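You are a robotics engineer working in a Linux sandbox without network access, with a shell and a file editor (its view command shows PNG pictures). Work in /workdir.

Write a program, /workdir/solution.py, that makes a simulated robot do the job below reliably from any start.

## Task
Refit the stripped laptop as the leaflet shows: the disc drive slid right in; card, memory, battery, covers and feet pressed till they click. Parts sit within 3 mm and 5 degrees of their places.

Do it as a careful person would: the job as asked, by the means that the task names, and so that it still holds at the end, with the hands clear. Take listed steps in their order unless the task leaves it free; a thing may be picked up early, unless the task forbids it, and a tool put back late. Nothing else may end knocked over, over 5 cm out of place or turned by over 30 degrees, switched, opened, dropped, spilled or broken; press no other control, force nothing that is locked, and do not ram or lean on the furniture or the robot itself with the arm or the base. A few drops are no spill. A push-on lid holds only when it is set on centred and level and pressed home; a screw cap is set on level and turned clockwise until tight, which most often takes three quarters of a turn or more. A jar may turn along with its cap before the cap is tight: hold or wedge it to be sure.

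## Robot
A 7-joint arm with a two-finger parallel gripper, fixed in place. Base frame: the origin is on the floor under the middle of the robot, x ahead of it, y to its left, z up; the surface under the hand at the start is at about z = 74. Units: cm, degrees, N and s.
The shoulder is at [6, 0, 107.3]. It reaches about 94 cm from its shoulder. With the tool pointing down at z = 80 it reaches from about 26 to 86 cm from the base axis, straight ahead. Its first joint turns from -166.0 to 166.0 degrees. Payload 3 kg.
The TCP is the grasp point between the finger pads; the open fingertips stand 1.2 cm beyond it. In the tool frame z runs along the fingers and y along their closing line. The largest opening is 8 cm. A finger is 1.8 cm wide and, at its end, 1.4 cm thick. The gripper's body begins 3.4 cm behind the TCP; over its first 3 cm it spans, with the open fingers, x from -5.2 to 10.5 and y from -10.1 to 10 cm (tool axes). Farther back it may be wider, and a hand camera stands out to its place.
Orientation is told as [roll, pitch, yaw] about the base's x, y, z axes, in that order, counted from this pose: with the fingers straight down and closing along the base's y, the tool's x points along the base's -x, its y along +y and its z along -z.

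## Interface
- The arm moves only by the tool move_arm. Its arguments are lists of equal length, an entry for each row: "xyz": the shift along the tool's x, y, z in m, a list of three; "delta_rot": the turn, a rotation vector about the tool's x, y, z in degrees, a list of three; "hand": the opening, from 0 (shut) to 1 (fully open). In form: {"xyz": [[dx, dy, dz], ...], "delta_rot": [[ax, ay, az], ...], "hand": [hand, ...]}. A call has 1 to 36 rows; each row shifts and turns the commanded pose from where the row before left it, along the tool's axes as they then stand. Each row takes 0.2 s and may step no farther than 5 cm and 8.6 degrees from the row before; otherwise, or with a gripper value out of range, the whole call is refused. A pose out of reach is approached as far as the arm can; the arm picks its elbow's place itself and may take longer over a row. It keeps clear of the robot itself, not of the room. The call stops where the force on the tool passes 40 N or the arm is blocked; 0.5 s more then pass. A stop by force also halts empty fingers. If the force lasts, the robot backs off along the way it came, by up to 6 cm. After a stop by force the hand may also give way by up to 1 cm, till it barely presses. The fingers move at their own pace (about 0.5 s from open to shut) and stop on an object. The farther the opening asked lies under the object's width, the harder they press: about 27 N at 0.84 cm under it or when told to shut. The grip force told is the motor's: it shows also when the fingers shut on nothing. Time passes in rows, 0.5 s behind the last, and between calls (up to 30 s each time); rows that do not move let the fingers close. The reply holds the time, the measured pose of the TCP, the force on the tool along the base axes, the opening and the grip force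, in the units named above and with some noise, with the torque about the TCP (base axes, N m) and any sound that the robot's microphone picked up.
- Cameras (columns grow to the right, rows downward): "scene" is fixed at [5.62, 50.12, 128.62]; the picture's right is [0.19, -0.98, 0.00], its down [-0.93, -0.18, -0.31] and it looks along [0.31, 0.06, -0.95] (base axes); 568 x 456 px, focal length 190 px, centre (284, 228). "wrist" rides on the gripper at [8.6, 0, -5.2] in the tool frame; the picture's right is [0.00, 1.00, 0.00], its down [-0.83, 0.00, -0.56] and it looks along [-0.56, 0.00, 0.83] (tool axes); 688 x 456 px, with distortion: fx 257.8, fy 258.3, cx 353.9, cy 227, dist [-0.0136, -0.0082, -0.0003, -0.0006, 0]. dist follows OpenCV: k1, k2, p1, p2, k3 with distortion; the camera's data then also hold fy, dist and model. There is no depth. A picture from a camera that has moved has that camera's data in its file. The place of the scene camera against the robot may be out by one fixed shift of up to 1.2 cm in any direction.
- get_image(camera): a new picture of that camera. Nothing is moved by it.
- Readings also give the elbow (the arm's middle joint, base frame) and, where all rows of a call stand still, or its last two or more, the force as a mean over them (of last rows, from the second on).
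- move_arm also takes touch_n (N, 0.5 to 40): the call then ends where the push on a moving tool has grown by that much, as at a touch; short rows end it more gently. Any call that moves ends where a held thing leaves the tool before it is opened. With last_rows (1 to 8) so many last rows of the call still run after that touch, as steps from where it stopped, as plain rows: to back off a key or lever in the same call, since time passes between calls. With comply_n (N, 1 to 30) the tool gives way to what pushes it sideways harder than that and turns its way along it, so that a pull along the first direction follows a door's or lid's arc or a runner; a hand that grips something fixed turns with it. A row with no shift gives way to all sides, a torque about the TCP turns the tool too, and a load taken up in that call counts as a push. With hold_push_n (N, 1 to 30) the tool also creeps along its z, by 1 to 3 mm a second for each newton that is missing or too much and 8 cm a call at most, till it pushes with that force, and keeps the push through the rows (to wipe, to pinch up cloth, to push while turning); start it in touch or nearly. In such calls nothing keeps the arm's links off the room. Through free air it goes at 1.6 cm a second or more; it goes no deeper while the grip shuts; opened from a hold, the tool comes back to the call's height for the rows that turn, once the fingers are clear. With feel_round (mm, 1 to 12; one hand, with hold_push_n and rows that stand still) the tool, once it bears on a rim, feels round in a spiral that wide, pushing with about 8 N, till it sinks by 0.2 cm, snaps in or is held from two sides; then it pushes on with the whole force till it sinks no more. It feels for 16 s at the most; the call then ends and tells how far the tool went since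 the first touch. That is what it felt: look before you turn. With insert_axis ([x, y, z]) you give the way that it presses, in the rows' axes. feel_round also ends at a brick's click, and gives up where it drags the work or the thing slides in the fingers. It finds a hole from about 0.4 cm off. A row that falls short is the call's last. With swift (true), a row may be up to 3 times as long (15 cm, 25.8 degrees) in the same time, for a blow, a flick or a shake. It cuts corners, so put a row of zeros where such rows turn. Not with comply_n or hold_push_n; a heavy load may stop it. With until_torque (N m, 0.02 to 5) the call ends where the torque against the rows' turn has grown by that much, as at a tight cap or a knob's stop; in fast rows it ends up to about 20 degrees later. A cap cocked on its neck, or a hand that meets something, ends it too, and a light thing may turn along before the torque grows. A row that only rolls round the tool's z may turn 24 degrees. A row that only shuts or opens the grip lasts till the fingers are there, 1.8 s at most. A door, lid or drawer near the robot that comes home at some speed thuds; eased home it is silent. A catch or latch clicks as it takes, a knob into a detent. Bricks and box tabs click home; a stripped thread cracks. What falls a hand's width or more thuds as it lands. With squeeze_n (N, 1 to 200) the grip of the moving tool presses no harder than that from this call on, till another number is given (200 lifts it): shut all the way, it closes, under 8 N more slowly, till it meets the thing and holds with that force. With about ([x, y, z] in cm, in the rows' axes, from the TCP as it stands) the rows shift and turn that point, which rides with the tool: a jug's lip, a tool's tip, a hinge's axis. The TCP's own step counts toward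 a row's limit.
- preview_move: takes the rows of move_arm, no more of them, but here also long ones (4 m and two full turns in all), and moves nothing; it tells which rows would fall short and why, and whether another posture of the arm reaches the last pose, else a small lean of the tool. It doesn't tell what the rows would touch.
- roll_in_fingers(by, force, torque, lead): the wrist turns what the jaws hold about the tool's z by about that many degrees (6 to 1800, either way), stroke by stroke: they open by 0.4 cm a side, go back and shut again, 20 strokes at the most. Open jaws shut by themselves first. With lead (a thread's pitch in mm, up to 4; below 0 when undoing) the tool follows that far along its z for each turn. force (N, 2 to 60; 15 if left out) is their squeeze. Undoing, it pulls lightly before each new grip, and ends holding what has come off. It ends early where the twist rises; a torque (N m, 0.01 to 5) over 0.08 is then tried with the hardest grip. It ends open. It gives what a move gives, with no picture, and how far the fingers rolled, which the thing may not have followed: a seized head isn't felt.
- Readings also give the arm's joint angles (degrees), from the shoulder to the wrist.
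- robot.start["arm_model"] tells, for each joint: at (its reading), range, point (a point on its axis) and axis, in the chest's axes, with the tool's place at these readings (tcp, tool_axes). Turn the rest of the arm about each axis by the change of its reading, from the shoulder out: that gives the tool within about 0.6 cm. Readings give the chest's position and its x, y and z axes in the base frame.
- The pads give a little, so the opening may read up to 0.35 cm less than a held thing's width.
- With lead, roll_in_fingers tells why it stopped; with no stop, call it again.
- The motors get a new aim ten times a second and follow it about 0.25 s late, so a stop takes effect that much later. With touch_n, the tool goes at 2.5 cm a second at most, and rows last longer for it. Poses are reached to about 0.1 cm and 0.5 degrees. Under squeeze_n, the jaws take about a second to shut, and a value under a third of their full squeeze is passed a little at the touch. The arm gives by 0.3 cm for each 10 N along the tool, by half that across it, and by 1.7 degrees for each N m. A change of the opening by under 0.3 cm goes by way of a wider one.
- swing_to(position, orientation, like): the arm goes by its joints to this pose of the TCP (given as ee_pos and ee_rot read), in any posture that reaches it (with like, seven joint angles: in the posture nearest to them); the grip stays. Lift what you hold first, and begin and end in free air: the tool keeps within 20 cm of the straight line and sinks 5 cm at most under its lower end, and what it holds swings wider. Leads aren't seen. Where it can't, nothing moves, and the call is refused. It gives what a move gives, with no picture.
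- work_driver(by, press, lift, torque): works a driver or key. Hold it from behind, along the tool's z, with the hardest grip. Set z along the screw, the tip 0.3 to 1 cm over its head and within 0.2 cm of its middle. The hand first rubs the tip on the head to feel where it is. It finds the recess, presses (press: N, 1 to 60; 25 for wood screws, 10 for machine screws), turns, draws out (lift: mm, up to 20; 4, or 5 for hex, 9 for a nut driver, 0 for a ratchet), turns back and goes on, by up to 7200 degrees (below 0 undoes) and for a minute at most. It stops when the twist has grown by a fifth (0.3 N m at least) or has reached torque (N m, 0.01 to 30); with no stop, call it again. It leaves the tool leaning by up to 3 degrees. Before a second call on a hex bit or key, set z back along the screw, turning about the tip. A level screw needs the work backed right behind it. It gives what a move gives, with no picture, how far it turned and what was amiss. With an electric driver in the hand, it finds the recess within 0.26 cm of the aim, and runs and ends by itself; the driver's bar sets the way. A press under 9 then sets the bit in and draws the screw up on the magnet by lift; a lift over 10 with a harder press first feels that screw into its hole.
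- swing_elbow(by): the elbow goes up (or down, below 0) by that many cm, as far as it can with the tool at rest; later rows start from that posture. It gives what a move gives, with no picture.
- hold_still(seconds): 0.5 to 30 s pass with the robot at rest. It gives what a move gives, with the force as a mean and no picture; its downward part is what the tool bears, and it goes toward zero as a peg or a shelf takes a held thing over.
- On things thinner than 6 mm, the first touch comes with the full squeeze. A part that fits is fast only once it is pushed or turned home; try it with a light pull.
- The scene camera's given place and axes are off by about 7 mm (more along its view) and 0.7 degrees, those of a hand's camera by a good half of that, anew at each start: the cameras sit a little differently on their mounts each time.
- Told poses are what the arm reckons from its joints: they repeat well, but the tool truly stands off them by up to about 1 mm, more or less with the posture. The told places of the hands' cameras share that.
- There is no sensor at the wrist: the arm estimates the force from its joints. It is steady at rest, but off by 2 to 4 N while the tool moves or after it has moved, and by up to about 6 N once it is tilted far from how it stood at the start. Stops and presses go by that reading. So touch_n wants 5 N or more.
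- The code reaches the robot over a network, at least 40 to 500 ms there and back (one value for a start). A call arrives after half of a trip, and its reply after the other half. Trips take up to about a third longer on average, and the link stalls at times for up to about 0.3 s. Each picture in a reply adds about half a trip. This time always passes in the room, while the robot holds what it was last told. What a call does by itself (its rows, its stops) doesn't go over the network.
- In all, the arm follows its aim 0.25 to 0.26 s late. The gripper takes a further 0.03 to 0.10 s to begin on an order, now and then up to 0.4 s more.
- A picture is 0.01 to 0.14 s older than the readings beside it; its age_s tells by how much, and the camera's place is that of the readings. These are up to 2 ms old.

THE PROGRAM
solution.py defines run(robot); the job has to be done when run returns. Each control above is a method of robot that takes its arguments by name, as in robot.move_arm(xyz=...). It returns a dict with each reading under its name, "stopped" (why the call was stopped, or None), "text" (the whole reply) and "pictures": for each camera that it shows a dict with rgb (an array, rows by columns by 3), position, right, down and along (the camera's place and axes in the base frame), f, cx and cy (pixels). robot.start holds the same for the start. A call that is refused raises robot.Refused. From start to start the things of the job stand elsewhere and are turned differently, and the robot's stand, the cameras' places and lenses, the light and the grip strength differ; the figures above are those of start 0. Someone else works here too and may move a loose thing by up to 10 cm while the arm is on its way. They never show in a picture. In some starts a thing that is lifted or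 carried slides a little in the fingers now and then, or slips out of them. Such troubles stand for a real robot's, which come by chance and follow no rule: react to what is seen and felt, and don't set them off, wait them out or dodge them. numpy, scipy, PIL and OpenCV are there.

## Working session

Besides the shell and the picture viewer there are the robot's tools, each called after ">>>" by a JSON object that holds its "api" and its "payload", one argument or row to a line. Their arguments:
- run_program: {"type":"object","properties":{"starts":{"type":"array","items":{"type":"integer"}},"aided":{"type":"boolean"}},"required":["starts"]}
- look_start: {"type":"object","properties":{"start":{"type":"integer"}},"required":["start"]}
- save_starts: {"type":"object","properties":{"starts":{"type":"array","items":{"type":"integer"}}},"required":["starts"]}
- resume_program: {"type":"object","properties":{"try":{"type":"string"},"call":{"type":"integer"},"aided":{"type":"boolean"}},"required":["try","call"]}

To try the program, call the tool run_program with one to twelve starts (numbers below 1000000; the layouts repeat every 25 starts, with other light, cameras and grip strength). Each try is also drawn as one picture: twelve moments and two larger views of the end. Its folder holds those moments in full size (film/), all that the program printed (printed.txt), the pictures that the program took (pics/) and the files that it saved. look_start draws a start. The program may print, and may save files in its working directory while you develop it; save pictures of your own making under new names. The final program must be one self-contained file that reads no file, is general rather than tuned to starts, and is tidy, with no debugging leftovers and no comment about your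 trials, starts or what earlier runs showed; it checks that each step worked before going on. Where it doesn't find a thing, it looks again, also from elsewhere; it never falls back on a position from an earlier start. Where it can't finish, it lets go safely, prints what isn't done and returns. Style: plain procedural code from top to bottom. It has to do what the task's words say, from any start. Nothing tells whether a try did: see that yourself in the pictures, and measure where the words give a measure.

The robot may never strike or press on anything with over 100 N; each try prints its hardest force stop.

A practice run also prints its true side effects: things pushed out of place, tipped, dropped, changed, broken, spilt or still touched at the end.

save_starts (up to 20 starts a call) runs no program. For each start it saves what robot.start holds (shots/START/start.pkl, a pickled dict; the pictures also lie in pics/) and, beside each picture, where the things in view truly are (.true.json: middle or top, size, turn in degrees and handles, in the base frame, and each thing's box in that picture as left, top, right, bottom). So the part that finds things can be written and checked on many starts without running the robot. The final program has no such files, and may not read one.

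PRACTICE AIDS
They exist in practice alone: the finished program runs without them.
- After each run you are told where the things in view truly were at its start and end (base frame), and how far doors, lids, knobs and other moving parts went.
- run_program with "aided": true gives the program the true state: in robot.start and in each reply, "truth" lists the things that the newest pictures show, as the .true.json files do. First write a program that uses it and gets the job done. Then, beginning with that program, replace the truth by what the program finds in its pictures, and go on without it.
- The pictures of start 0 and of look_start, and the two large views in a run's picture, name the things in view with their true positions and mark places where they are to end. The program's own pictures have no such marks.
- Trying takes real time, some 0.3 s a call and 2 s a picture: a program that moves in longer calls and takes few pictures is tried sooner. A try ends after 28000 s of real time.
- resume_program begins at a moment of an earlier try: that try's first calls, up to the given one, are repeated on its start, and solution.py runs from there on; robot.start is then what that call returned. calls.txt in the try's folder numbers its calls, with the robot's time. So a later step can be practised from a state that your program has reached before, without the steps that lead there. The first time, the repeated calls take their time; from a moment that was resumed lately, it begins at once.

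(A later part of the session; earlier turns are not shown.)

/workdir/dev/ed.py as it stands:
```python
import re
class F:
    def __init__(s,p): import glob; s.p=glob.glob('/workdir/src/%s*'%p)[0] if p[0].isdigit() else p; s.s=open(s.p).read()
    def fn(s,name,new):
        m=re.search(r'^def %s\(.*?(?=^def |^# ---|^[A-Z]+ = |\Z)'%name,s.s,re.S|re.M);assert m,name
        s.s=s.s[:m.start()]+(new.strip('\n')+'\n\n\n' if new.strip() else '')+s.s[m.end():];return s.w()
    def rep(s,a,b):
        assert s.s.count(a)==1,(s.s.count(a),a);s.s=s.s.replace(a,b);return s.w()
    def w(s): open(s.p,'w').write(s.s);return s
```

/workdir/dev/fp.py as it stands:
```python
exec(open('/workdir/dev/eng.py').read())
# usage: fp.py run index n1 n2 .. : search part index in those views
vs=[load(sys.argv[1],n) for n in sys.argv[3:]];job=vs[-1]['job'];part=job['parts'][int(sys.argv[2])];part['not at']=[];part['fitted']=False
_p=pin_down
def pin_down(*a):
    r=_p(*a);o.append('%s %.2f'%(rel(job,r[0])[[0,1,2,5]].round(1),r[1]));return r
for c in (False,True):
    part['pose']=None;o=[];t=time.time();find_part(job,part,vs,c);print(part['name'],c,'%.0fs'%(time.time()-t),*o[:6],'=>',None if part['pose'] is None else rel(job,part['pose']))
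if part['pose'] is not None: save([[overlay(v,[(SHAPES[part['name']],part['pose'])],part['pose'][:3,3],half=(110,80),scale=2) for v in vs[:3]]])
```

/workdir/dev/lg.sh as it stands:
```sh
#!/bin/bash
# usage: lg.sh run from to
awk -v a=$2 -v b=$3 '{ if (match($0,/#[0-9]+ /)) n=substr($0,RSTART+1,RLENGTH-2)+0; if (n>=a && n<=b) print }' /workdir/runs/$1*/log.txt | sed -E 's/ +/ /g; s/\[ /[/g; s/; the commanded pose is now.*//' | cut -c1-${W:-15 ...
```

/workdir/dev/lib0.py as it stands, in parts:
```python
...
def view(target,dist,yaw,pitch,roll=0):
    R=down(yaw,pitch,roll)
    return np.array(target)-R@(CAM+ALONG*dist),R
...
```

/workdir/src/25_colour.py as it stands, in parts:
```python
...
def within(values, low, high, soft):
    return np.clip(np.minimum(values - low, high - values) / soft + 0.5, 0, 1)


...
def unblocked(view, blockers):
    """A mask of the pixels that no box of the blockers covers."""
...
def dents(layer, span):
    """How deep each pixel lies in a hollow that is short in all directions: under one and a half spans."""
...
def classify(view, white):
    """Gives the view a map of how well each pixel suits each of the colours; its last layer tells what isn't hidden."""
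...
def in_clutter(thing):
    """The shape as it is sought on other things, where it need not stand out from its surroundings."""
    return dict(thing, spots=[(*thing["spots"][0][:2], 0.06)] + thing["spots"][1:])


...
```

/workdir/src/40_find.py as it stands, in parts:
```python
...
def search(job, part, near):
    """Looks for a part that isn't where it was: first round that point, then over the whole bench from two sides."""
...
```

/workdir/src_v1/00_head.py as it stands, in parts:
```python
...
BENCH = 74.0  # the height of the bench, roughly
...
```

View /workdir/dev/a.png

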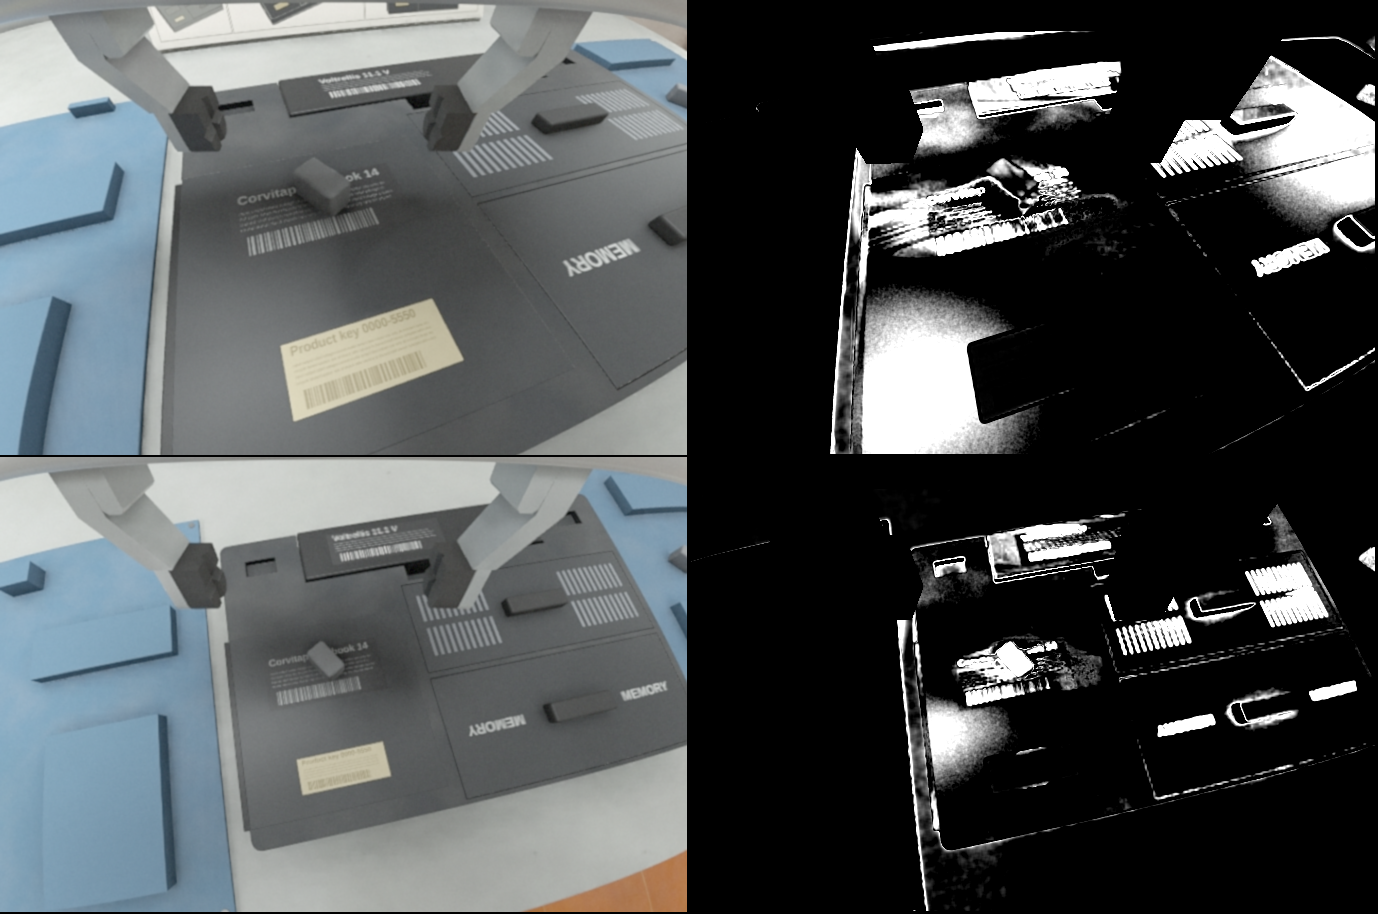

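```bash
cd /workdir && python3 - <<'E'
exec(open('dev/ed.py').read())
f=F('25')
f.fn('classify','''def classify(view, white):
    """Gives the view a map of how well each pixel suits each of the colours; its last layer tells what isn't hidden."""
    logs = np.log((view["image"] + 4) / (white + 4)).astype(np.float32)
    light, red, blue = logs.mean(2), logs[..., 0] - logs[..., 1], logs[..., 2] - logs[..., 1]
    span = int(3.8 * view["lens"][0] / max(8, view["camera"][2, 3] - BENCH)) | 1
    pen = np.ones((span // 8 + 2 | 1,) * 2)
    blank = cv2.morphologyEx(light, cv2.MORPH_OPEN, pen)
    ground = cv2.morphologyEx(cv2.blur(light, (3, 3)), cv2.MORPH_OPEN, np.ones((span, span)))
    strokes = cv2.dilate(within(light - blank, 0.25, 9, 0.15) * within(ground, -9, -0.55, 0.2), pen)
    stands_out = np.max([within(cv2.blur(blue - 0.4 * red, (5, 5)), 0.027, 0.13, 0.025) * within(blank, -0.85, 9, 0.2),
                         within(dents(blank, span), 0.13, 9, 0.12),
                         within(dents(-blank, span), 0.12, 9, 0.12) * within(ground, -9, -0.8, 0.2)], axis=0)
    neutral = within(red, -0.13, 0.14, 0.08) * within(blue, -0.13, 0.14, 0.08)
    layers = [neutral * within(light, -9, -0.72, 0.3),
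              neutral * (0.15 + 0.85 * strokes),
              within(red, -0.1, 0.14, 0.08) * within(blue, -0.24, 0.12, 0.08) * within(light, -0.42, 9, 0.3),
              neutral * within(light, -0.85, 9, 0.3),
              within(red, -9, -0.13, 0.12) * within(blue, -9, -0.08, 0.12),
              within(red, -0.08, 0.32, 0.12) * within(blue, -9, -0.27, 0.12),
              within(red, 0.22, 9, 0.14) * within(blue, -0.6, -0.02, 0.12),
              within(red, -9, -0.13, 0.1) * within(blue, 0.11, 9, 0.08),
              neutral * within(light, -1.7, 0.1, 0.15) * stands_out,
              np.ones_like(light)]
    view["colours"] = (np.stack(layers, -1) * 255).astype(np.uint8) * unblocked(view, view["blockers"])[..., None]
    return view
''')
f.fn('in_clutter','''def in_clutter(thing):
    """The shape as it is sought on other things, where one of several colours need not stand out from its surroundings."""
    return dict(thing, spots=[(*thing["spots"][0][:2], 0.06 if len(thing["spots"]) > 2 else 0.7)] + thing["spots"][1:])
''')
E
python3 dev/sur.py feet 024_start19 024_start0 024_start17 024_start6 023_start4 023_start17; sed -i 's/for c in (False,True)/for c in (False,True)[int(os.environ.get("C",0)):]/' dev/fp.py; for p in "722 725" "729 732" "771 774" "813 816"; do C=1 python3 dev/fp.py 024_start19 11 $p; done
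```

```text
024_start19 | foot [22.  5.] s0.67 n9 ok | foot [46. 10.] s0.57 n7 ok 17s
024_start0 | foot [20. 34.] s0.83 n1 ok | foot [ 41. -19.] s0.73 n2 ok 4s
024_start17 | foot [ 7. 19.] s0.73 n1 ok | foot [  7. -15.] s0.73 n1 ok 3s
024_start6 | foot [46. -2.] s0.67 n16 ok | foot [41.  5.] s0.64 n16 ok 26s
023_start4 | foot [15. 16.] s0.75 n1 ok | foot [24.  5.] s0.68 n2 ok 4s
023_start17 | foot [ 7. 19.] s0.73 n1 ok | foot [  7. -15.] s0.73 n2 ok 4s
foot True 13s [-1.3 -1.4  3.2 90.2] 0.47 [   6.4   -3.3    4.4 -147.7] 0.22 [-13.6  -7.7   3.2  84.2] 0.27 [ -1.   -2.5   4.5 179.9] 0.39 [-13.7  -7.7   1.7  90.4] 0.39 [ -9.8   7.6   3.  -92.8] 0.44 => [-13.41   8.49   1.76  -0.07  -0.02 179.91]
foot True 17s [ -9.9  -0.6   3.2 121.4] 0.62 [ -9.9  -0.6   3.2 121.3] 0.62 [  -3.     9.2    1.8 -179.6] 0.67 [  -6.2    9.2    1.8 -179.8] 0.61 [  15.6   12.2    3.2 -148.4] 0.38 [14.1  3.   1.7  0. ] 0.62 => [  -3.05    9.22    1.81   -0.06   -0.02 -179.57]
foot True 8s [ 5.1 -5.2  3.3 93.6] 0.27 [-12.4  -1.7   3.9 113.8] 0.54 [-15.2  -7.6   3.   90.2] 0.35 [  -1.6   -2.5    3.2 -179.7] 0.43 [-13.7  -7.7   1.7  90.3] 0.38 [  -1.6   -2.5    3.2 -179.7] 0.43 => [-13.41   8.49   1.78  -0.11  -0.02 179.46]
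foot True 14s [-11.1  -0.2   1.8 -87.4] 0.44 [   6.5   -3.4    4.4 -162.4] 0.28 [-15.2  -7.6   3.   90.3] 0.33 [ -9.8   7.5   3.  -93.2] 0.48 [-13.7  -7.8   1.7  90.3] 0.39 [-12.5  -1.7   3.9  99.9] 0.55 => [ 10.6    0.57   3.84  90.03  -0.11 175.43]
```

```bash
cd /workdir && W=150 dev/lg.sh 024_start17 62 70 | grep -v refit; echo; W=150 dev/lg.sh 024_start17 208 216 | grep -v refit; echo;  W=150 dev/lg.sh 024_start17 268 278 | grep -v "refit\|pin"; echo; W=150 dev/lg.sh 024_start17 391 475 | grep -v refit | awk '!/ 7\.[45][0-9]? | 1[12]\.[0-9]* -?[0-9.]* [89]\./'
```

```text
 #63 mo t103 [0.77 0.99 3.93 -0.2 -10.2 90.08] F [-2.3 0.6 2. ] w 3.4
 held [0.01 -0.01 -0.86 0.04 10.11 -0. ] yaw -89.9 s 0.85 at [0.78 1.16 3.09 0.11 -0.15 0.16] v64 True
 laptop [43.47 13.99 74. ] -89.88 s 0.81 (v64) True
 #65 mo t104 [0.77 1.01 3.86 -0.2 -10.2 90.06] F [-0.1 -0.3 1.8] w 3.4
 #66 mo t105 [0.78 1. 3.65 -0.2 -10.2 90.06] F [-1.6 0.5 1.6] w 3.4
 ease_in [0.79 1.03 2.81 -0.04 -10.11 89.94] (np.float64(1.04), np.float64(0.84)) left 0.85
 #67 mo t106 [0.83 0.99 3.67 -0.4 -10.2 89.94] F [-0.9 -0.5 3.7] w 4.39 ('stopped in row 2', 'the force on the tool passed its limit at 40 N (the read
 #68 mo t108 [0.93 0.66 5.82 0.2 -10.1 90. ] F [1. 1.4 -0.1] w 3.84
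-> put_in True
inspect processor
 #69 mo t109 [0.93 0.67 7.47 0. -10.1 89.98] F [0.3 -0.1 0.6] w 3.84

 #209 mo t307 [6.28 -0.38 4.27 0. 0.2 90.25] F [-0.8 -0.7 -0.7] w 2.58
 held [0.04 -0.01 -1.03 0.04 0.18 0. ] yaw -90.3 s 0.89 at [6.29 -0.34 3.25 -0.31 0.06 -0.04] v210 True
 laptop [43.48 14.06 74.03] -89.85 s 0.87 (v210) True
 #211 mo t308 [6.29 -0.38 4.17 0. 0.1 90.25] F [-0.2 1.3 0.2] w 2.58
 #212 mo t309 [6.31 -0.38 3.97 0. 0.1 90.25] F [-1.4 -0.4 2.4] w 2.58
 ease_in [6.29 -0.34 3.23 -0.04 -0.18 90.29] (np.float64(0.9199999999999999), np.float64(0.72)) left 0.75
 #213 mo t310 [6.36 -0.38 4. -0.1 -0.3 90.15] F [0.3 -0.3 3.9] w 3.54 ('stopped in row 1', 'the force on the tool passed its limit at 40 N (the readin
 #214 mo t310 [6.4 -0.36 4.09 0.1 -0.3 90.15] F [-0.8 1.7 1.8] w 4.15 ('stopped in row 2', "the force on the tool changed by as much as was asked; the
 #215 mo t312 [6.28 -0.37 3.88 -0.3 -0. 90.15] F [0.2 0.6 2.4] w 2.75
 #216 mo t313 [6.29 -0.34 6.06 -0.3 -0. 90.15] F [-0.7 0. 1.1] w 2.75
-> put_in True
inspect card

 #268 mo t385 [4.4 -4.16 7.52 -0.1 -0.2 55.89] F [-0.6 0.6 -1.1] w 7.99
 #271 mo t389 [4.4 -4.13 7.49 -0.2 0. 155.79] F [0. -0. 0.5] w 7.99
 laptop [43.44 14. 74.01] -89.87 s 0.62 (v269,v272) True
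-> inspect [0.09 -0.01 0.15 -0.01 -5.84 -0.97]
press memory 0.45
 #275 mo t396 [5.17 -7. 6.08 0.1 0. -89.93] F [0. 1.6 0.9] w 7.99
 #276 mo t397 [5.16 -6.99 6.07 0. -0.1 -89.93] F [-0.2 2.3 1.8] w 0.0
 #277 mo t398 [5.32 -7. 4.5 0. -0.1 -89.93] F [-1.6 1.2 0.5] w 0.0
 #278 mo t399 [5.33 -6.99 4.18 0. -0.1 -89.93] F [-0.7 0.1 2.4] w 0.0

 pin drive ([-24.64 -10.22 1.48 0.16 0.07 177.58],0.76) (v395,v398)
-> locate True
line_up_drive drive
 #401 mo t573 [-24.65 -10.22 4.3 -0. -0.1 -122.53] F [0.4 -0.9 2.8] w 7.99
 #402 mo t574 [-24.64 -10.21 4.03 -0. -0.1 -122.53] F [0.1 0.5 1.2] w 7.99
 #403 mo t575 [-24.64 -10.21 3.99 0. 0. -122.63] F [-0.6 -1.3 3.8] w 7.99
 #404 mo t576 [-24.64 -10.21 3.99 0. 0. -122.63] F [2. -2.5 12. ] w 7.99
 #405 mo t577 [-24.64 -10.21 3.99 0. 0. -122.63] F [3.1 -3.4 16.9] w 7.99
 ease_in [-24.64 -10.22 3.99 0. 0. -122.42] (0.3, -0.6) left -0.00
 #406 mo t580 [-26.97 -8.43 4. 0. 0. -131.33] F [-3.6 2.2 0.6] w 7.99 ('stopped in row 17', 'the force on the tool passed its limit at 40 N (the readi
 #407 mo t582 [-26.93 -8.45 5.93 0. 0. -131.33] F [-0.7 1.9 0.8] w 7.99
-> line_up_drive True
locate drive
 pin drive ([-26.92 -8.45 1.47 0.05 0.01 169.93],0.82) (v411,v414)
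-> locate True
line_up_drive drive
 #417 mo t597 [-26.94 -8.38 4.33 0.1 0.1 -130.33] F [-1.2 0.2 1.7] w 7.99
 #418 mo t598 [-26.95 -8.42 4.33 0.1 0.1 -130.33] F [-1.1 0. 2.6] w 7.99
 #419 mo t599 [-26.9 -8.48 4.03 0.1 0.1 -130.33] F [-0.5 0.2 2.4] w 7.99
 #420 mo t600 [-26.91 -8.48 3.98 0. 0. -130.33] F [1. -1.2 6.8] w 7.99
 #421 mo t601 [-26.92 -8.47 3.98 -0.1 -0. -130.33] F [2.3 -1.6 11.1] w 7.99
 #422 mo t602 [-26.99 -8.41 3.99 0. 0. -130.33] F [3.2 -1.9 15.9] w 7.96
 ease_in [-26.92 -8.45 3.98 0. 0. -130.07] (0.3, -0.6) left 0.01
 #423 mo t603 [-26.99 -8.42 4. 0.1 0. -130.33] F [2.1 1.5 1.1] w 7.99 ('stopped in row 2', 'the force on the tool passed its limit at 40 N (the readin
 #424 mo t604 [-26.99 -8.43 5.98 0.1 0.1 -130.33] F [0.3 2.4 1.2] w 7.99
-> line_up_drive True
locate drive
 pin drive ([-27. -8.41 1.48 0.08 0.08 169.94],0.82) (v428,v431)
-> locate True
line_up_drive drive
 #434 mo t620 [-27.09 -8.39 4.26 -0. -0.1 -130.03] F [-0.2 1.3 2.3] w 7.99
 #435 mo t621 [-26.9 -8.39 4.28 -0. -0.1 -130.03] F [0.2 0.7 1.6] w 7.99
 #436 mo t622 [-26.98 -8.46 4.28 -0. -0.1 -130.03] F [0.7 0.5 0.3] w 7.99
 #437 mo t622 [-27.06 -8.42 4.27 -0. -0.1 -130.03] F [-0.1 0.6 1.4] w 7.99
 #438 mo t623 [-27.08 -8.41 4.13 -0. -0.1 -130.03] F [-0.3 2. 2.8] w 7.99
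 #439 mo t624 [-27.07 -8.41 3.99 0. 0. -130.13] F [-0.9 1.4 2.7] w 7.99
 #440 mo t625 [-27.1 -8.38 4. -0.1 -0. -130.13] F [4.2 -2.8 33.2] w 7.99
 #441 mo t626 [-27.07 -8.4 3.99 0. 0. -130.13] F [-0.1 0.3 3.3] w 7.99 ('stopped in row 1', 'the force on the tool passed its limit at 40 N (the readi
 ease_in [-27. -8.41 3.99 0. 0. -130.06] (0.3, -0.6) left -0.00
 #442 mo t627 [-27.17 -8.31 3.97 0. 0. -130.13] F [1.4 0.4 2.8] w 7.99 ('stopped in row 4', 'the force on the tool passed its limit at 40 N (the readi
 #443 mo t628 [-27.14 -8.31 5.96 0. -0.1 -130.13] F [0.8 2.5 1.5] w 7.99
-> line_up_drive True
locate drive
 pin drive ([-27.04 -8.37 1.46 0.08 0.04 169.89],0.81) (v447,v450)
-> locate True
line_up_drive drive
 #453 mo t644 [-27.06 -8.37 4.3 0. -0.1 -130.13] F [0.1 -1. 2.2] w 7.99
 #454 mo t645 [-27.08 -8.38 4.04 -0. -0.1 -130.03] F [-1.6 -1.6 2.5] w 7.99
 #455 mo t646 [-27.08 -8.38 3.99 -0.1 -0. -130.13] F [1.9 -1.4 8.5] w 7.99
 #456 mo t647 [-27.13 -8.35 3.99 0. 0. -130.13] F [-0.2 -0.8 10.6] w 7.99
 #457 mo t648 [-27.13 -8.35 3.99 0. 0. -130.13] F [0.7 -0.8 15.8] w 7.99
 ease_in [-27.04 -8.37 3.97 0. 0. -130.11] (0.3, -0.6) left 0.02
 #458 mo t650 [-27. -8.47 4.01 0.1 -0. -131.93] F [0.6 0.5 0.8] w 7.99 ('stopped in row 6', 'the force on the tool passed its limit at 40 N (the readi
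 #459 mo t651 [-26.96 -8.48 5.95 0.1 -0. -132.03] F [1.1 -0.9 0.8] w 7.99
-> line_up_drive True
locate drive
 pin drive ([-27.02 -8.41 1.5 0.15 0.03 168.8 ],0.82) (v463,v466)
-> locate True
line_up_drive drive
 #469 mo t666 [-27.07 -8.42 4.29 -0. 0.2 -131.23] F [-1.8 -1.4 1.4] w 7.99
 #470 mo t667 [-27.08 -8.41 4.05 -0. 0.2 -131.23] F [-0.2 -1. 2.4] w 7.99
 #471 mo t668 [-27.09 -8.43 4. -0. 0.1 -131.23] F [-0. -0.9 5.6] w 7.99
 #472 mo t669 [-27.09 -8.41 4. -0. 0.1 -131.23] F [-1.4 -2. 10.4] w 7.99
 #473 mo t670 [-27.06 -8.34 4. -0. 0.1 -131.23] F [0.5 0.9 -0.2] w 7.99 ('stopped in row 2', 'the force on the tool passed its limit at 40 N (the read
 ease_in [-27.02 -8.41 4.01 0. 0. -131.2 ] (0.3, -0.6) left -0.01
 #474 mo t678 [-26.99 -8.5 4. -0. -0.2 154.67] F [0. 2. 14.9] w 7.99
 #475 mo t686 [-26.99 -8.55 3.98 -0. -0.1 70.37] F [-0.1 1.3 17.2] w 7.99
```

```bash
cd /workdir && cat > dev/t1.py <<'E'
import re,glob
for run in sorted(glob.glob('/workdir/runs/024*')):
    T={int(l.split()[0]):float(l.split()[1]) for l in open(run+'/calls.txt') if l.split()[0].isdigit()}
    prev=None;o=[]
    for l in open(run+'/log.txt'):
        m=re.search(r'#(\d+) mo .* w ([\d.]+)',l)
        if m:
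            n,w=int(m[1]),float(m[2])
            if prev and prev[0]==n-1 and .15<w-prev[1]<1.8: o.append('%.2f:%.1fs'%(w-prev[1],T[n]-T[n-1]))
            prev=n,w
    print(run[-8:],*sorted(o))
E
python3 dev/t1.py; grep "#67 \|#213 " runs/024_start17/log.txt | cut -c100-400; W=150 dev/lg.sh 024_start6 376 450 | grep -v "refit\| mo "
```

```text
4_start0 0.40:1.5s 0.40:1.5s 0.40:2.0s 0.70:1.7s 0.70:1.7s 1.60:1.5s 1.60:1.7s 1.60:1.7s 1.60:1.8s 1.60:2.1s 1.60:2.1s
_start17 0.37:1.3s 0.41:1.2s 0.61:0.9s 0.68:1.2s 0.72:1.3s 0.96:0.8s 0.99:0.8s 1.12:1.4s 1.60:1.4s 1.60:1.4s 1.60:1.4s 1.60:1.4s
_start19 0.39:1.2s 0.39:1.4s 0.42:1.2s 0.69:1.3s 0.69:1.4s 1.47:1.3s 1.59:1.3s 1.59:1.4s 1.59:1.4s 1.59:1.4s 1.59:1.4s 1.59:1.8s 1.62:1.4s 1.62:1.4s 1.62:1.4s 1.62:1.7s
4_start6 0.39:1.7s 0.39:2.9s 0.42:2.0s 0.67:1.7s 0.71:1.7s 1.48:1.7s 1.60:1.6s 1.60:1.6s 1.60:1.6s 1.60:1.7s 1.60:1.7s
w 2', 'the force on the tool passed its limit at 40 N (the readings are from after the stop); the commanded pose is n')
 'the force on the tool passed its limit at 40 N (the readings are from after the stop); the commanded pose is n')
-> line_up_drive True
locate drive
 pin drive ([-26.11 -7.61 1.46 -0.27 0.03 128.94],0.51) (v383,v386)
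 search drive [9.81 54.12 86.06]
 pin drive ([-26.08 -7.22 1.48 0.27 0.1 -140.91],0.77) (v389,v392)
 -> search True
 pin drive ([-26.08 -7.21 1.48 0.11 0.19 -140.99],0.82) (v395,v398)
-> locate True
line_up_drive drive
 ease_in [-26.08 -7.21 3.99 0. 0. 39.01] (0.3, -0.6) left -0.04
-> line_up_drive True
locate drive
 pin drive ([-24.7 -3.74 1.93 -11.47 1.11 -178.18],0.29) (v414,v417)
 search drive [14.5 55.97 86.01]
 pin drive ([-25.31 -2.23 1.49 0.56 -0.03 -84.5 ],0.71) (v420,v423)
 -> search True
 pin drive ([-25.31 -2.22 1.46 0.12 0.17 -84.41],0.75) (v426,v429)
-> locate True
laptop [34.73 41.06 74.06] -45.26 s 0.75 (v432,v435) True
line_up_drive drive
 ease_in [-25.25 -2.3 3.95 0. 0. 35.63] (0.3, -0.6) left -0.01
-> line_up_drive True
locate drive
```

```bash
cd /workdir && W=125 dev/lg.sh 024_start6 324 500 | grep -v "refit\|locate\|line_up\|search\|ease_in\|laptop" | awk '/pin/ || /stopped/ || / F \[[^ ]+ [^ ]+ 1[4-9]/'
```

```text
 pin drive ([-25.7 -10.32 1.47 0.15 0.15 -170.52],0.73) (v328,v331)
 #342 mo t576 [-26.11 -9.79 3.96 0.1 -0. 39.38] F [0.8 -0.1 -0.8] w 8.0 ('stopped in row 6', 'the force on the tool passed it
 pin drive ([-26.05 -9.77 1.48 0.16 0.27 -170.51],0.74) (v347,v350)
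 #358 mo t610 [-26.81 -8.53 3.95 0.1 -0.2 109.78] F [0.7 -2. 15. ] w 8.0
 #359 mo t611 [-26.83 -8.67 3.96 0.1 -0.1 114.78] F [-0.1 -0.1 0.5] w 8.0 ('stopped in row 4', 'the force on the tool passed 
 pin drive ([-26.28 -8.21 1.47 0.06 0.19 -151.82],0.81) (v365,v368)
 #376 mo t644 [-26.89 -8.53 3.96 0.1 -0.2 101.18] F [2.1 -3.4 15.2] w 8.0
 #377 mo t648 [-26.91 -8.43 3.96 -0. -0.1 131.08] F [1.6 -0.2 2.2] w 8.0 ('stopped in row 15', 'the force on the tool passed 
 pin drive ([-26.11 -7.61 1.46 -0.27 0.03 128.94],0.51) (v383,v386)
 pin drive ([-26.08 -7.22 1.48 0.27 0.1 -140.91],0.77) (v389,v392)
 pin drive ([-26.08 -7.21 1.48 0.11 0.19 -140.99],0.82) (v395,v398)
 #407 mo t711 [-26.45 -7.35 3.96 -0.1 -0.2 179.78] F [-0.5 -5.1 15.3] w 7.97
 #409 mo t715 [-24.87 -3.67 3.96 0. -0.1 179.78] F [1.2 -1.8 0.5] w 8.0 ('stopped in row 1', 'the force on the tool passed it
 pin drive ([-24.7 -3.74 1.93 -11.47 1.11 -178.18],0.29) (v414,v417)
 pin drive ([-25.31 -2.23 1.49 0.56 -0.03 -84.5 ],0.71) (v420,v423)
 pin drive ([-25.31 -2.22 1.46 0.12 0.17 -84.41],0.75) (v426,v429)
 pin drive ([-24.88 -3.57 1.45 -0.03 0.03 -11.41],0.79) (v452,v455)
 pin drive ([-24.88 -3.72 1.48 -0.05 -0.06 0.11],0.77) (v475,v478)
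 pin drive ([-21.64 -3.58 1.47 -0.08 0.45 0.4 ],0.78) (v497,v500)
```

```bash
cd /workdir && W=150 dev/lg.sh 024_start17 278 284 | grep -v "refit\|pin"; W=135 dev/lg.sh 024_start19 138 222 | grep -v "refit\|locate" | awk '!/ 7\.[45][0-9]? | 1[12]\.[0-9]* -?[0-9.]* [89]\./' | head -60; W=135 dev/lg.sh 024_start19 38 56 | grep "pin"; grep -A1 "^parts" runs/024_start19/log.txt
```

```text
 #278 mo t399 [5.33 -6.99 4.18 0. -0.1 -89.93] F [-0.7 0.1 2.4] w 0.0
 #279 mo t400 [5.31 -7.02 4.03 0.1 0. -89.93] F [-2.3 -0.4 5.8] w 0.0
 #280 mo t401 [5.28 -6.98 3.91 0.3 0.1 -89.83] F [-1. -2. 14.2] w 0.0
 #281 mo t402 [5.23 -6.96 3.86 0.3 0.2 -89.93] F [-1.3 -4. 27.7] w 0.0
 ease_in [5.29 -7.01 3.82 0. 0. -90. ] (np.float64(0.6489729675691649), -0.45, 0.45) left 0.04
 #282 mo t408 [5.04 -7. 3.79 -0.1 0.1 -89.83] F [-3.3 -2.6 18.8] w 0.0 ('heard', 'snap')
 #283 mo t410 [5.18 -7.01 5.83 0. -0.1 -89.93] F [-1.2 -0.5 -1.2] w 0.0 ('heard', 'pop')
-> press None
inspect memory
 #284 mo t411 [4.2 -3.84 7.51 0. -0.1 -89.93] F [0.5 -0.1 -1. ] w 0.0
 pin heat pipe ([-36.53 14.61 1.25 -0.59 -0. -0.21],0.74) (v142,v146)
grasp ((0, np.float64(0.0)), '[-35.61 14.63 3.1 -0.62 30. -0.36]', 5.4, 'lift', np.float64(0.96))
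grip heat pipe (0,0.00) [9.69 -57.86 -72.2 0. 30. 45.03] 3.60 5.40
 no travel [-34.41 14.64 5.17 -0.62 30. -0.36] None [78.0, 49.9, 2.1, 73.5, -11.4, 60.5, -62.4]
-> grip False
 pin heat pipe ([-36.48 14.6 1.27 -0.54 0.04 -0.17],0.73) (v151,v155)
grasp ((0, np.float64(0.25)), '[-35.56 14.61 3.36 -0.56 30.04 -0.32]', 5.4, 'lift', np.float64(0.72))
grip heat pipe (0,0.25) [9.69 -57.86 -71.95 0. 30. 45.03] 3.60 5.40
 no travel [-34.36 14.63 5.44 -0.56 30.04 -0.32] None [77.9, 49.9, 2.3, 73.4, -11.4, 60.7, -62.2]
-> grip False
 pin heat pipe ([-36.47 14.59 1.3 -1.55 -0.15 -0.32],0.74) (v160,v164)
grasp ((1, np.float64(0.25)), '[-36.48 13.22 3.05 -0.15 -18.45 89.7 ]', 7.5, 'lift', np.float64(1.28))
grip heat pipe (1,0.25) [10.05 -59.51 -72.33 -0. -20. 135.03] 5.70 7.50
 #168 mo t337 [-36.48 12.44 5.32 -0.1 -18.4 89.62] F [1.2 0.8 1.6] w 7.5
 #170 mo t339 [-36.49 13. 3.7 -0.1 -18.4 89.62] F [0.5 1.2 2.3] w 7.5
 #171 mo t340 [-36.48 13.02 3.41 -0.1 -18.4 89.62] F [0.8 0.6 2.3] w 7.5
 #172 mo t341 [-36.47 13.12 3.22 -0.1 -18.4 89.62] F [1.2 -0.4 1.7] w 7.5
 #173 mo t342 [-36.51 13.16 3.01 -0.1 -18.4 89.62] F [0.8 0.6 1.4] w 7.5
 ease_in [-36.5 13.18 3.06 -0.21 -18.49 89.58] (np.float64(0.675),) left -0.03
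 #174 mo t343 [-36.52 13.17 3.05 -0.1 -18.4 89.62] F [0.8 0.7 1.2] w 5.49
-> grip True
#175 mo t345 [-36.5 13.12 4.99 -0. -18.3 89.63] F [1. 0.3 0.9] w 5.49
held [0.83 -0.01 -2.07 0.14 18.47 0. ] yaw -90.2 s 0.71 at [-36.49 14.56 3.29 -0.12 0.11 -0.51] v176 True
put_in heat pipe
-> put_in False
set_aside heat pipe
 #177 mo t346 [-36.5 13.14 7.3 -0. -18.3 89.63] F [0.8 -0.4 0.1] w 5.49
 #181 mo t353 [-10.5 -6. 5.41 -0. -18.2 150.03] F [0.8 0.6 0.7] w 5.49
 #182 mo t354 [-10.49 -6. 5.43 0. -18.3 150.03] F [0.6 0.8 1. ] w 5.49
 #183 mo t355 [-10.39 -5.92 5.19 0. -18.3 149.93] F [0.5 1.1 0.9] w 5.49
 #184 mo t356 [-10.41 -5.92 4.99 0. -18.3 149.93] F [-0.4 1.1 1.3] w 5.49
 ease_in [-10.45 -5.98 4.91 -0.14 -18.47 150.17] (0.55,) left 0.08
 #185 mo t358 [-10.41 -5.92 4.99 0. -18.3 149.93] F [-0.7 0.8 1.4] w 7.11
 #186 mo t359 [-9.81 -6.36 7. 0. -18.3 150.03] F [-0. 1.4 0.7] w 7.11
-> set_aside None
 pin heat pipe ([-11.65 -5.17 2.72 1.38 -3.34 60.09],0.71) (v192,v195)
grasp ((0, np.float64(0.5)), '[-11.52 -5.04 4.79 1.38 -3.34 60.09]', 5.4, 'lift', np.float64(0.44))
grip heat pipe (0,0.50) [9.25 -58.29 -71.99 0. 0. 45.03] 3.60 5.40
 #197 mo t382 [-11.49 -5.2 7.19 1.5 -3.4 60.18] F [0.4 1.3 0.5] w 5.4
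 #199 mo t383 [-11.56 -5.05 5.35 1.5 -3.4 60.18] F [0.1 0.6 0.3] w 5.4
 #200 mo t384 [-11.45 -5.1 5.37 1.5 -3.4 60.18] F [-0.4 0.5 -0.5] w 5.4
 #201 mo t385 [-11.47 -5.01 5.3 1.5 -3.4 60.18] F [0.7 0.8 0. ] w 5.4
 #202 mo t386 [-11.49 -5.01 5.08 1.5 -3.4 60.18] F [-0.1 0.4 0.1] w 5.4
 #203 mo t387 [-11.49 -5.01 4.81 1.5 -3.4 60.18] F [0.9 0.8 0.4] w 5.4
 ease_in [-11.49 -5.01 4.8 1.38 -3.33 60.08] (np.float64(0.55),) left 0.02
 #204 mo t388 [-11.49 -5.01 4.8 1.5 -3.4 60.18] F [0.9 1.1 0.3] w 3.51
-> grip True
#205 mo t390 [-11.43 -4.99 6.76 1.5 -3.4 60.08] F [0.1 0.8 -0.8] w 3.51
held [-0.27 0. -2.04 -0.24 0.41 -0. ] yaw 0.2 s 0.61 at [-11.55 -5.09 4.71 1.23 -2.96 60.27] v206 True
put_in heat pipe
 #207 mo t391 [-11.43 -4.98 6.97 1.5 -3.4 60.18] F [-0. 0.6 -0.6] w 3.51
 held [-0.28 -0.02 -2.01 -0.28 0.36 0. ] yaw 0.2 s 0.66 at [0.8 1.16 5.71 0.1 0.04 0.4 ] v209 True
 laptop [34.98 47.75 74.06] -45.02 s 0.82 (v209) True
 #210 mo t395 [1.07 1.19 4.64 0.4 -0.3 -0.27] F [1.1 1.6 -1.1] w 3.51
 held [-0.32 -0.03 -1.98 -0.28 0.55 0. ] yaw 0.3 s 0.62 at [0.76 1.18 2.66 0.1 0.27 0.01] v211 True
 laptop [34.98 47.74 74.05] -45.00 s 0.79 (v211) True
 #212 mo t396 [1.14 1.19 4.48 0.4 -0.3 -0.3 ] F [0.4 0.6 -0.2] w 3.51
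 #213 mo t397 [1.13 1.22 4.49 0.4 -0.3 -0.3 ] F [-0.1 1.1 -0.3] w 3.51
 #214 mo t398 [1.1 1.21 4.22 0.4 -0.3 -0.3 ] F [0.8 0.8 0.7] w 3.51
 ease_in [1.1 1.22 3.68 0.28 -0.55 -0.3 ] (0.8, np.float64(0.56)) left 0.54
 pin processor ([37.79 -11.93 2.09 1.32 -9.77 86.02],0.43) (v41,v44)
 pin processor ([38.09 -11.51 1.91 0.72 3.8 25.27],0.36) (v41,v44)
 pin processor ([23. -4.41 -1.22 21.95 36.63 -14.73],0.00) (v41,v44)
 pin processor ([38.04 -14.98 1.95 22.63 -22.09 156.94],0.29) (v41,v44)
 pin processor ([30.15 -2.35 1.23 62.79 -7.8 -16.32],0.28) (v41,v44)
 pin processor ([37.18 -13.96 3.08 8.73 -21.25 154.73],0.29) (v41,v44)
parts 
   processor None 
```

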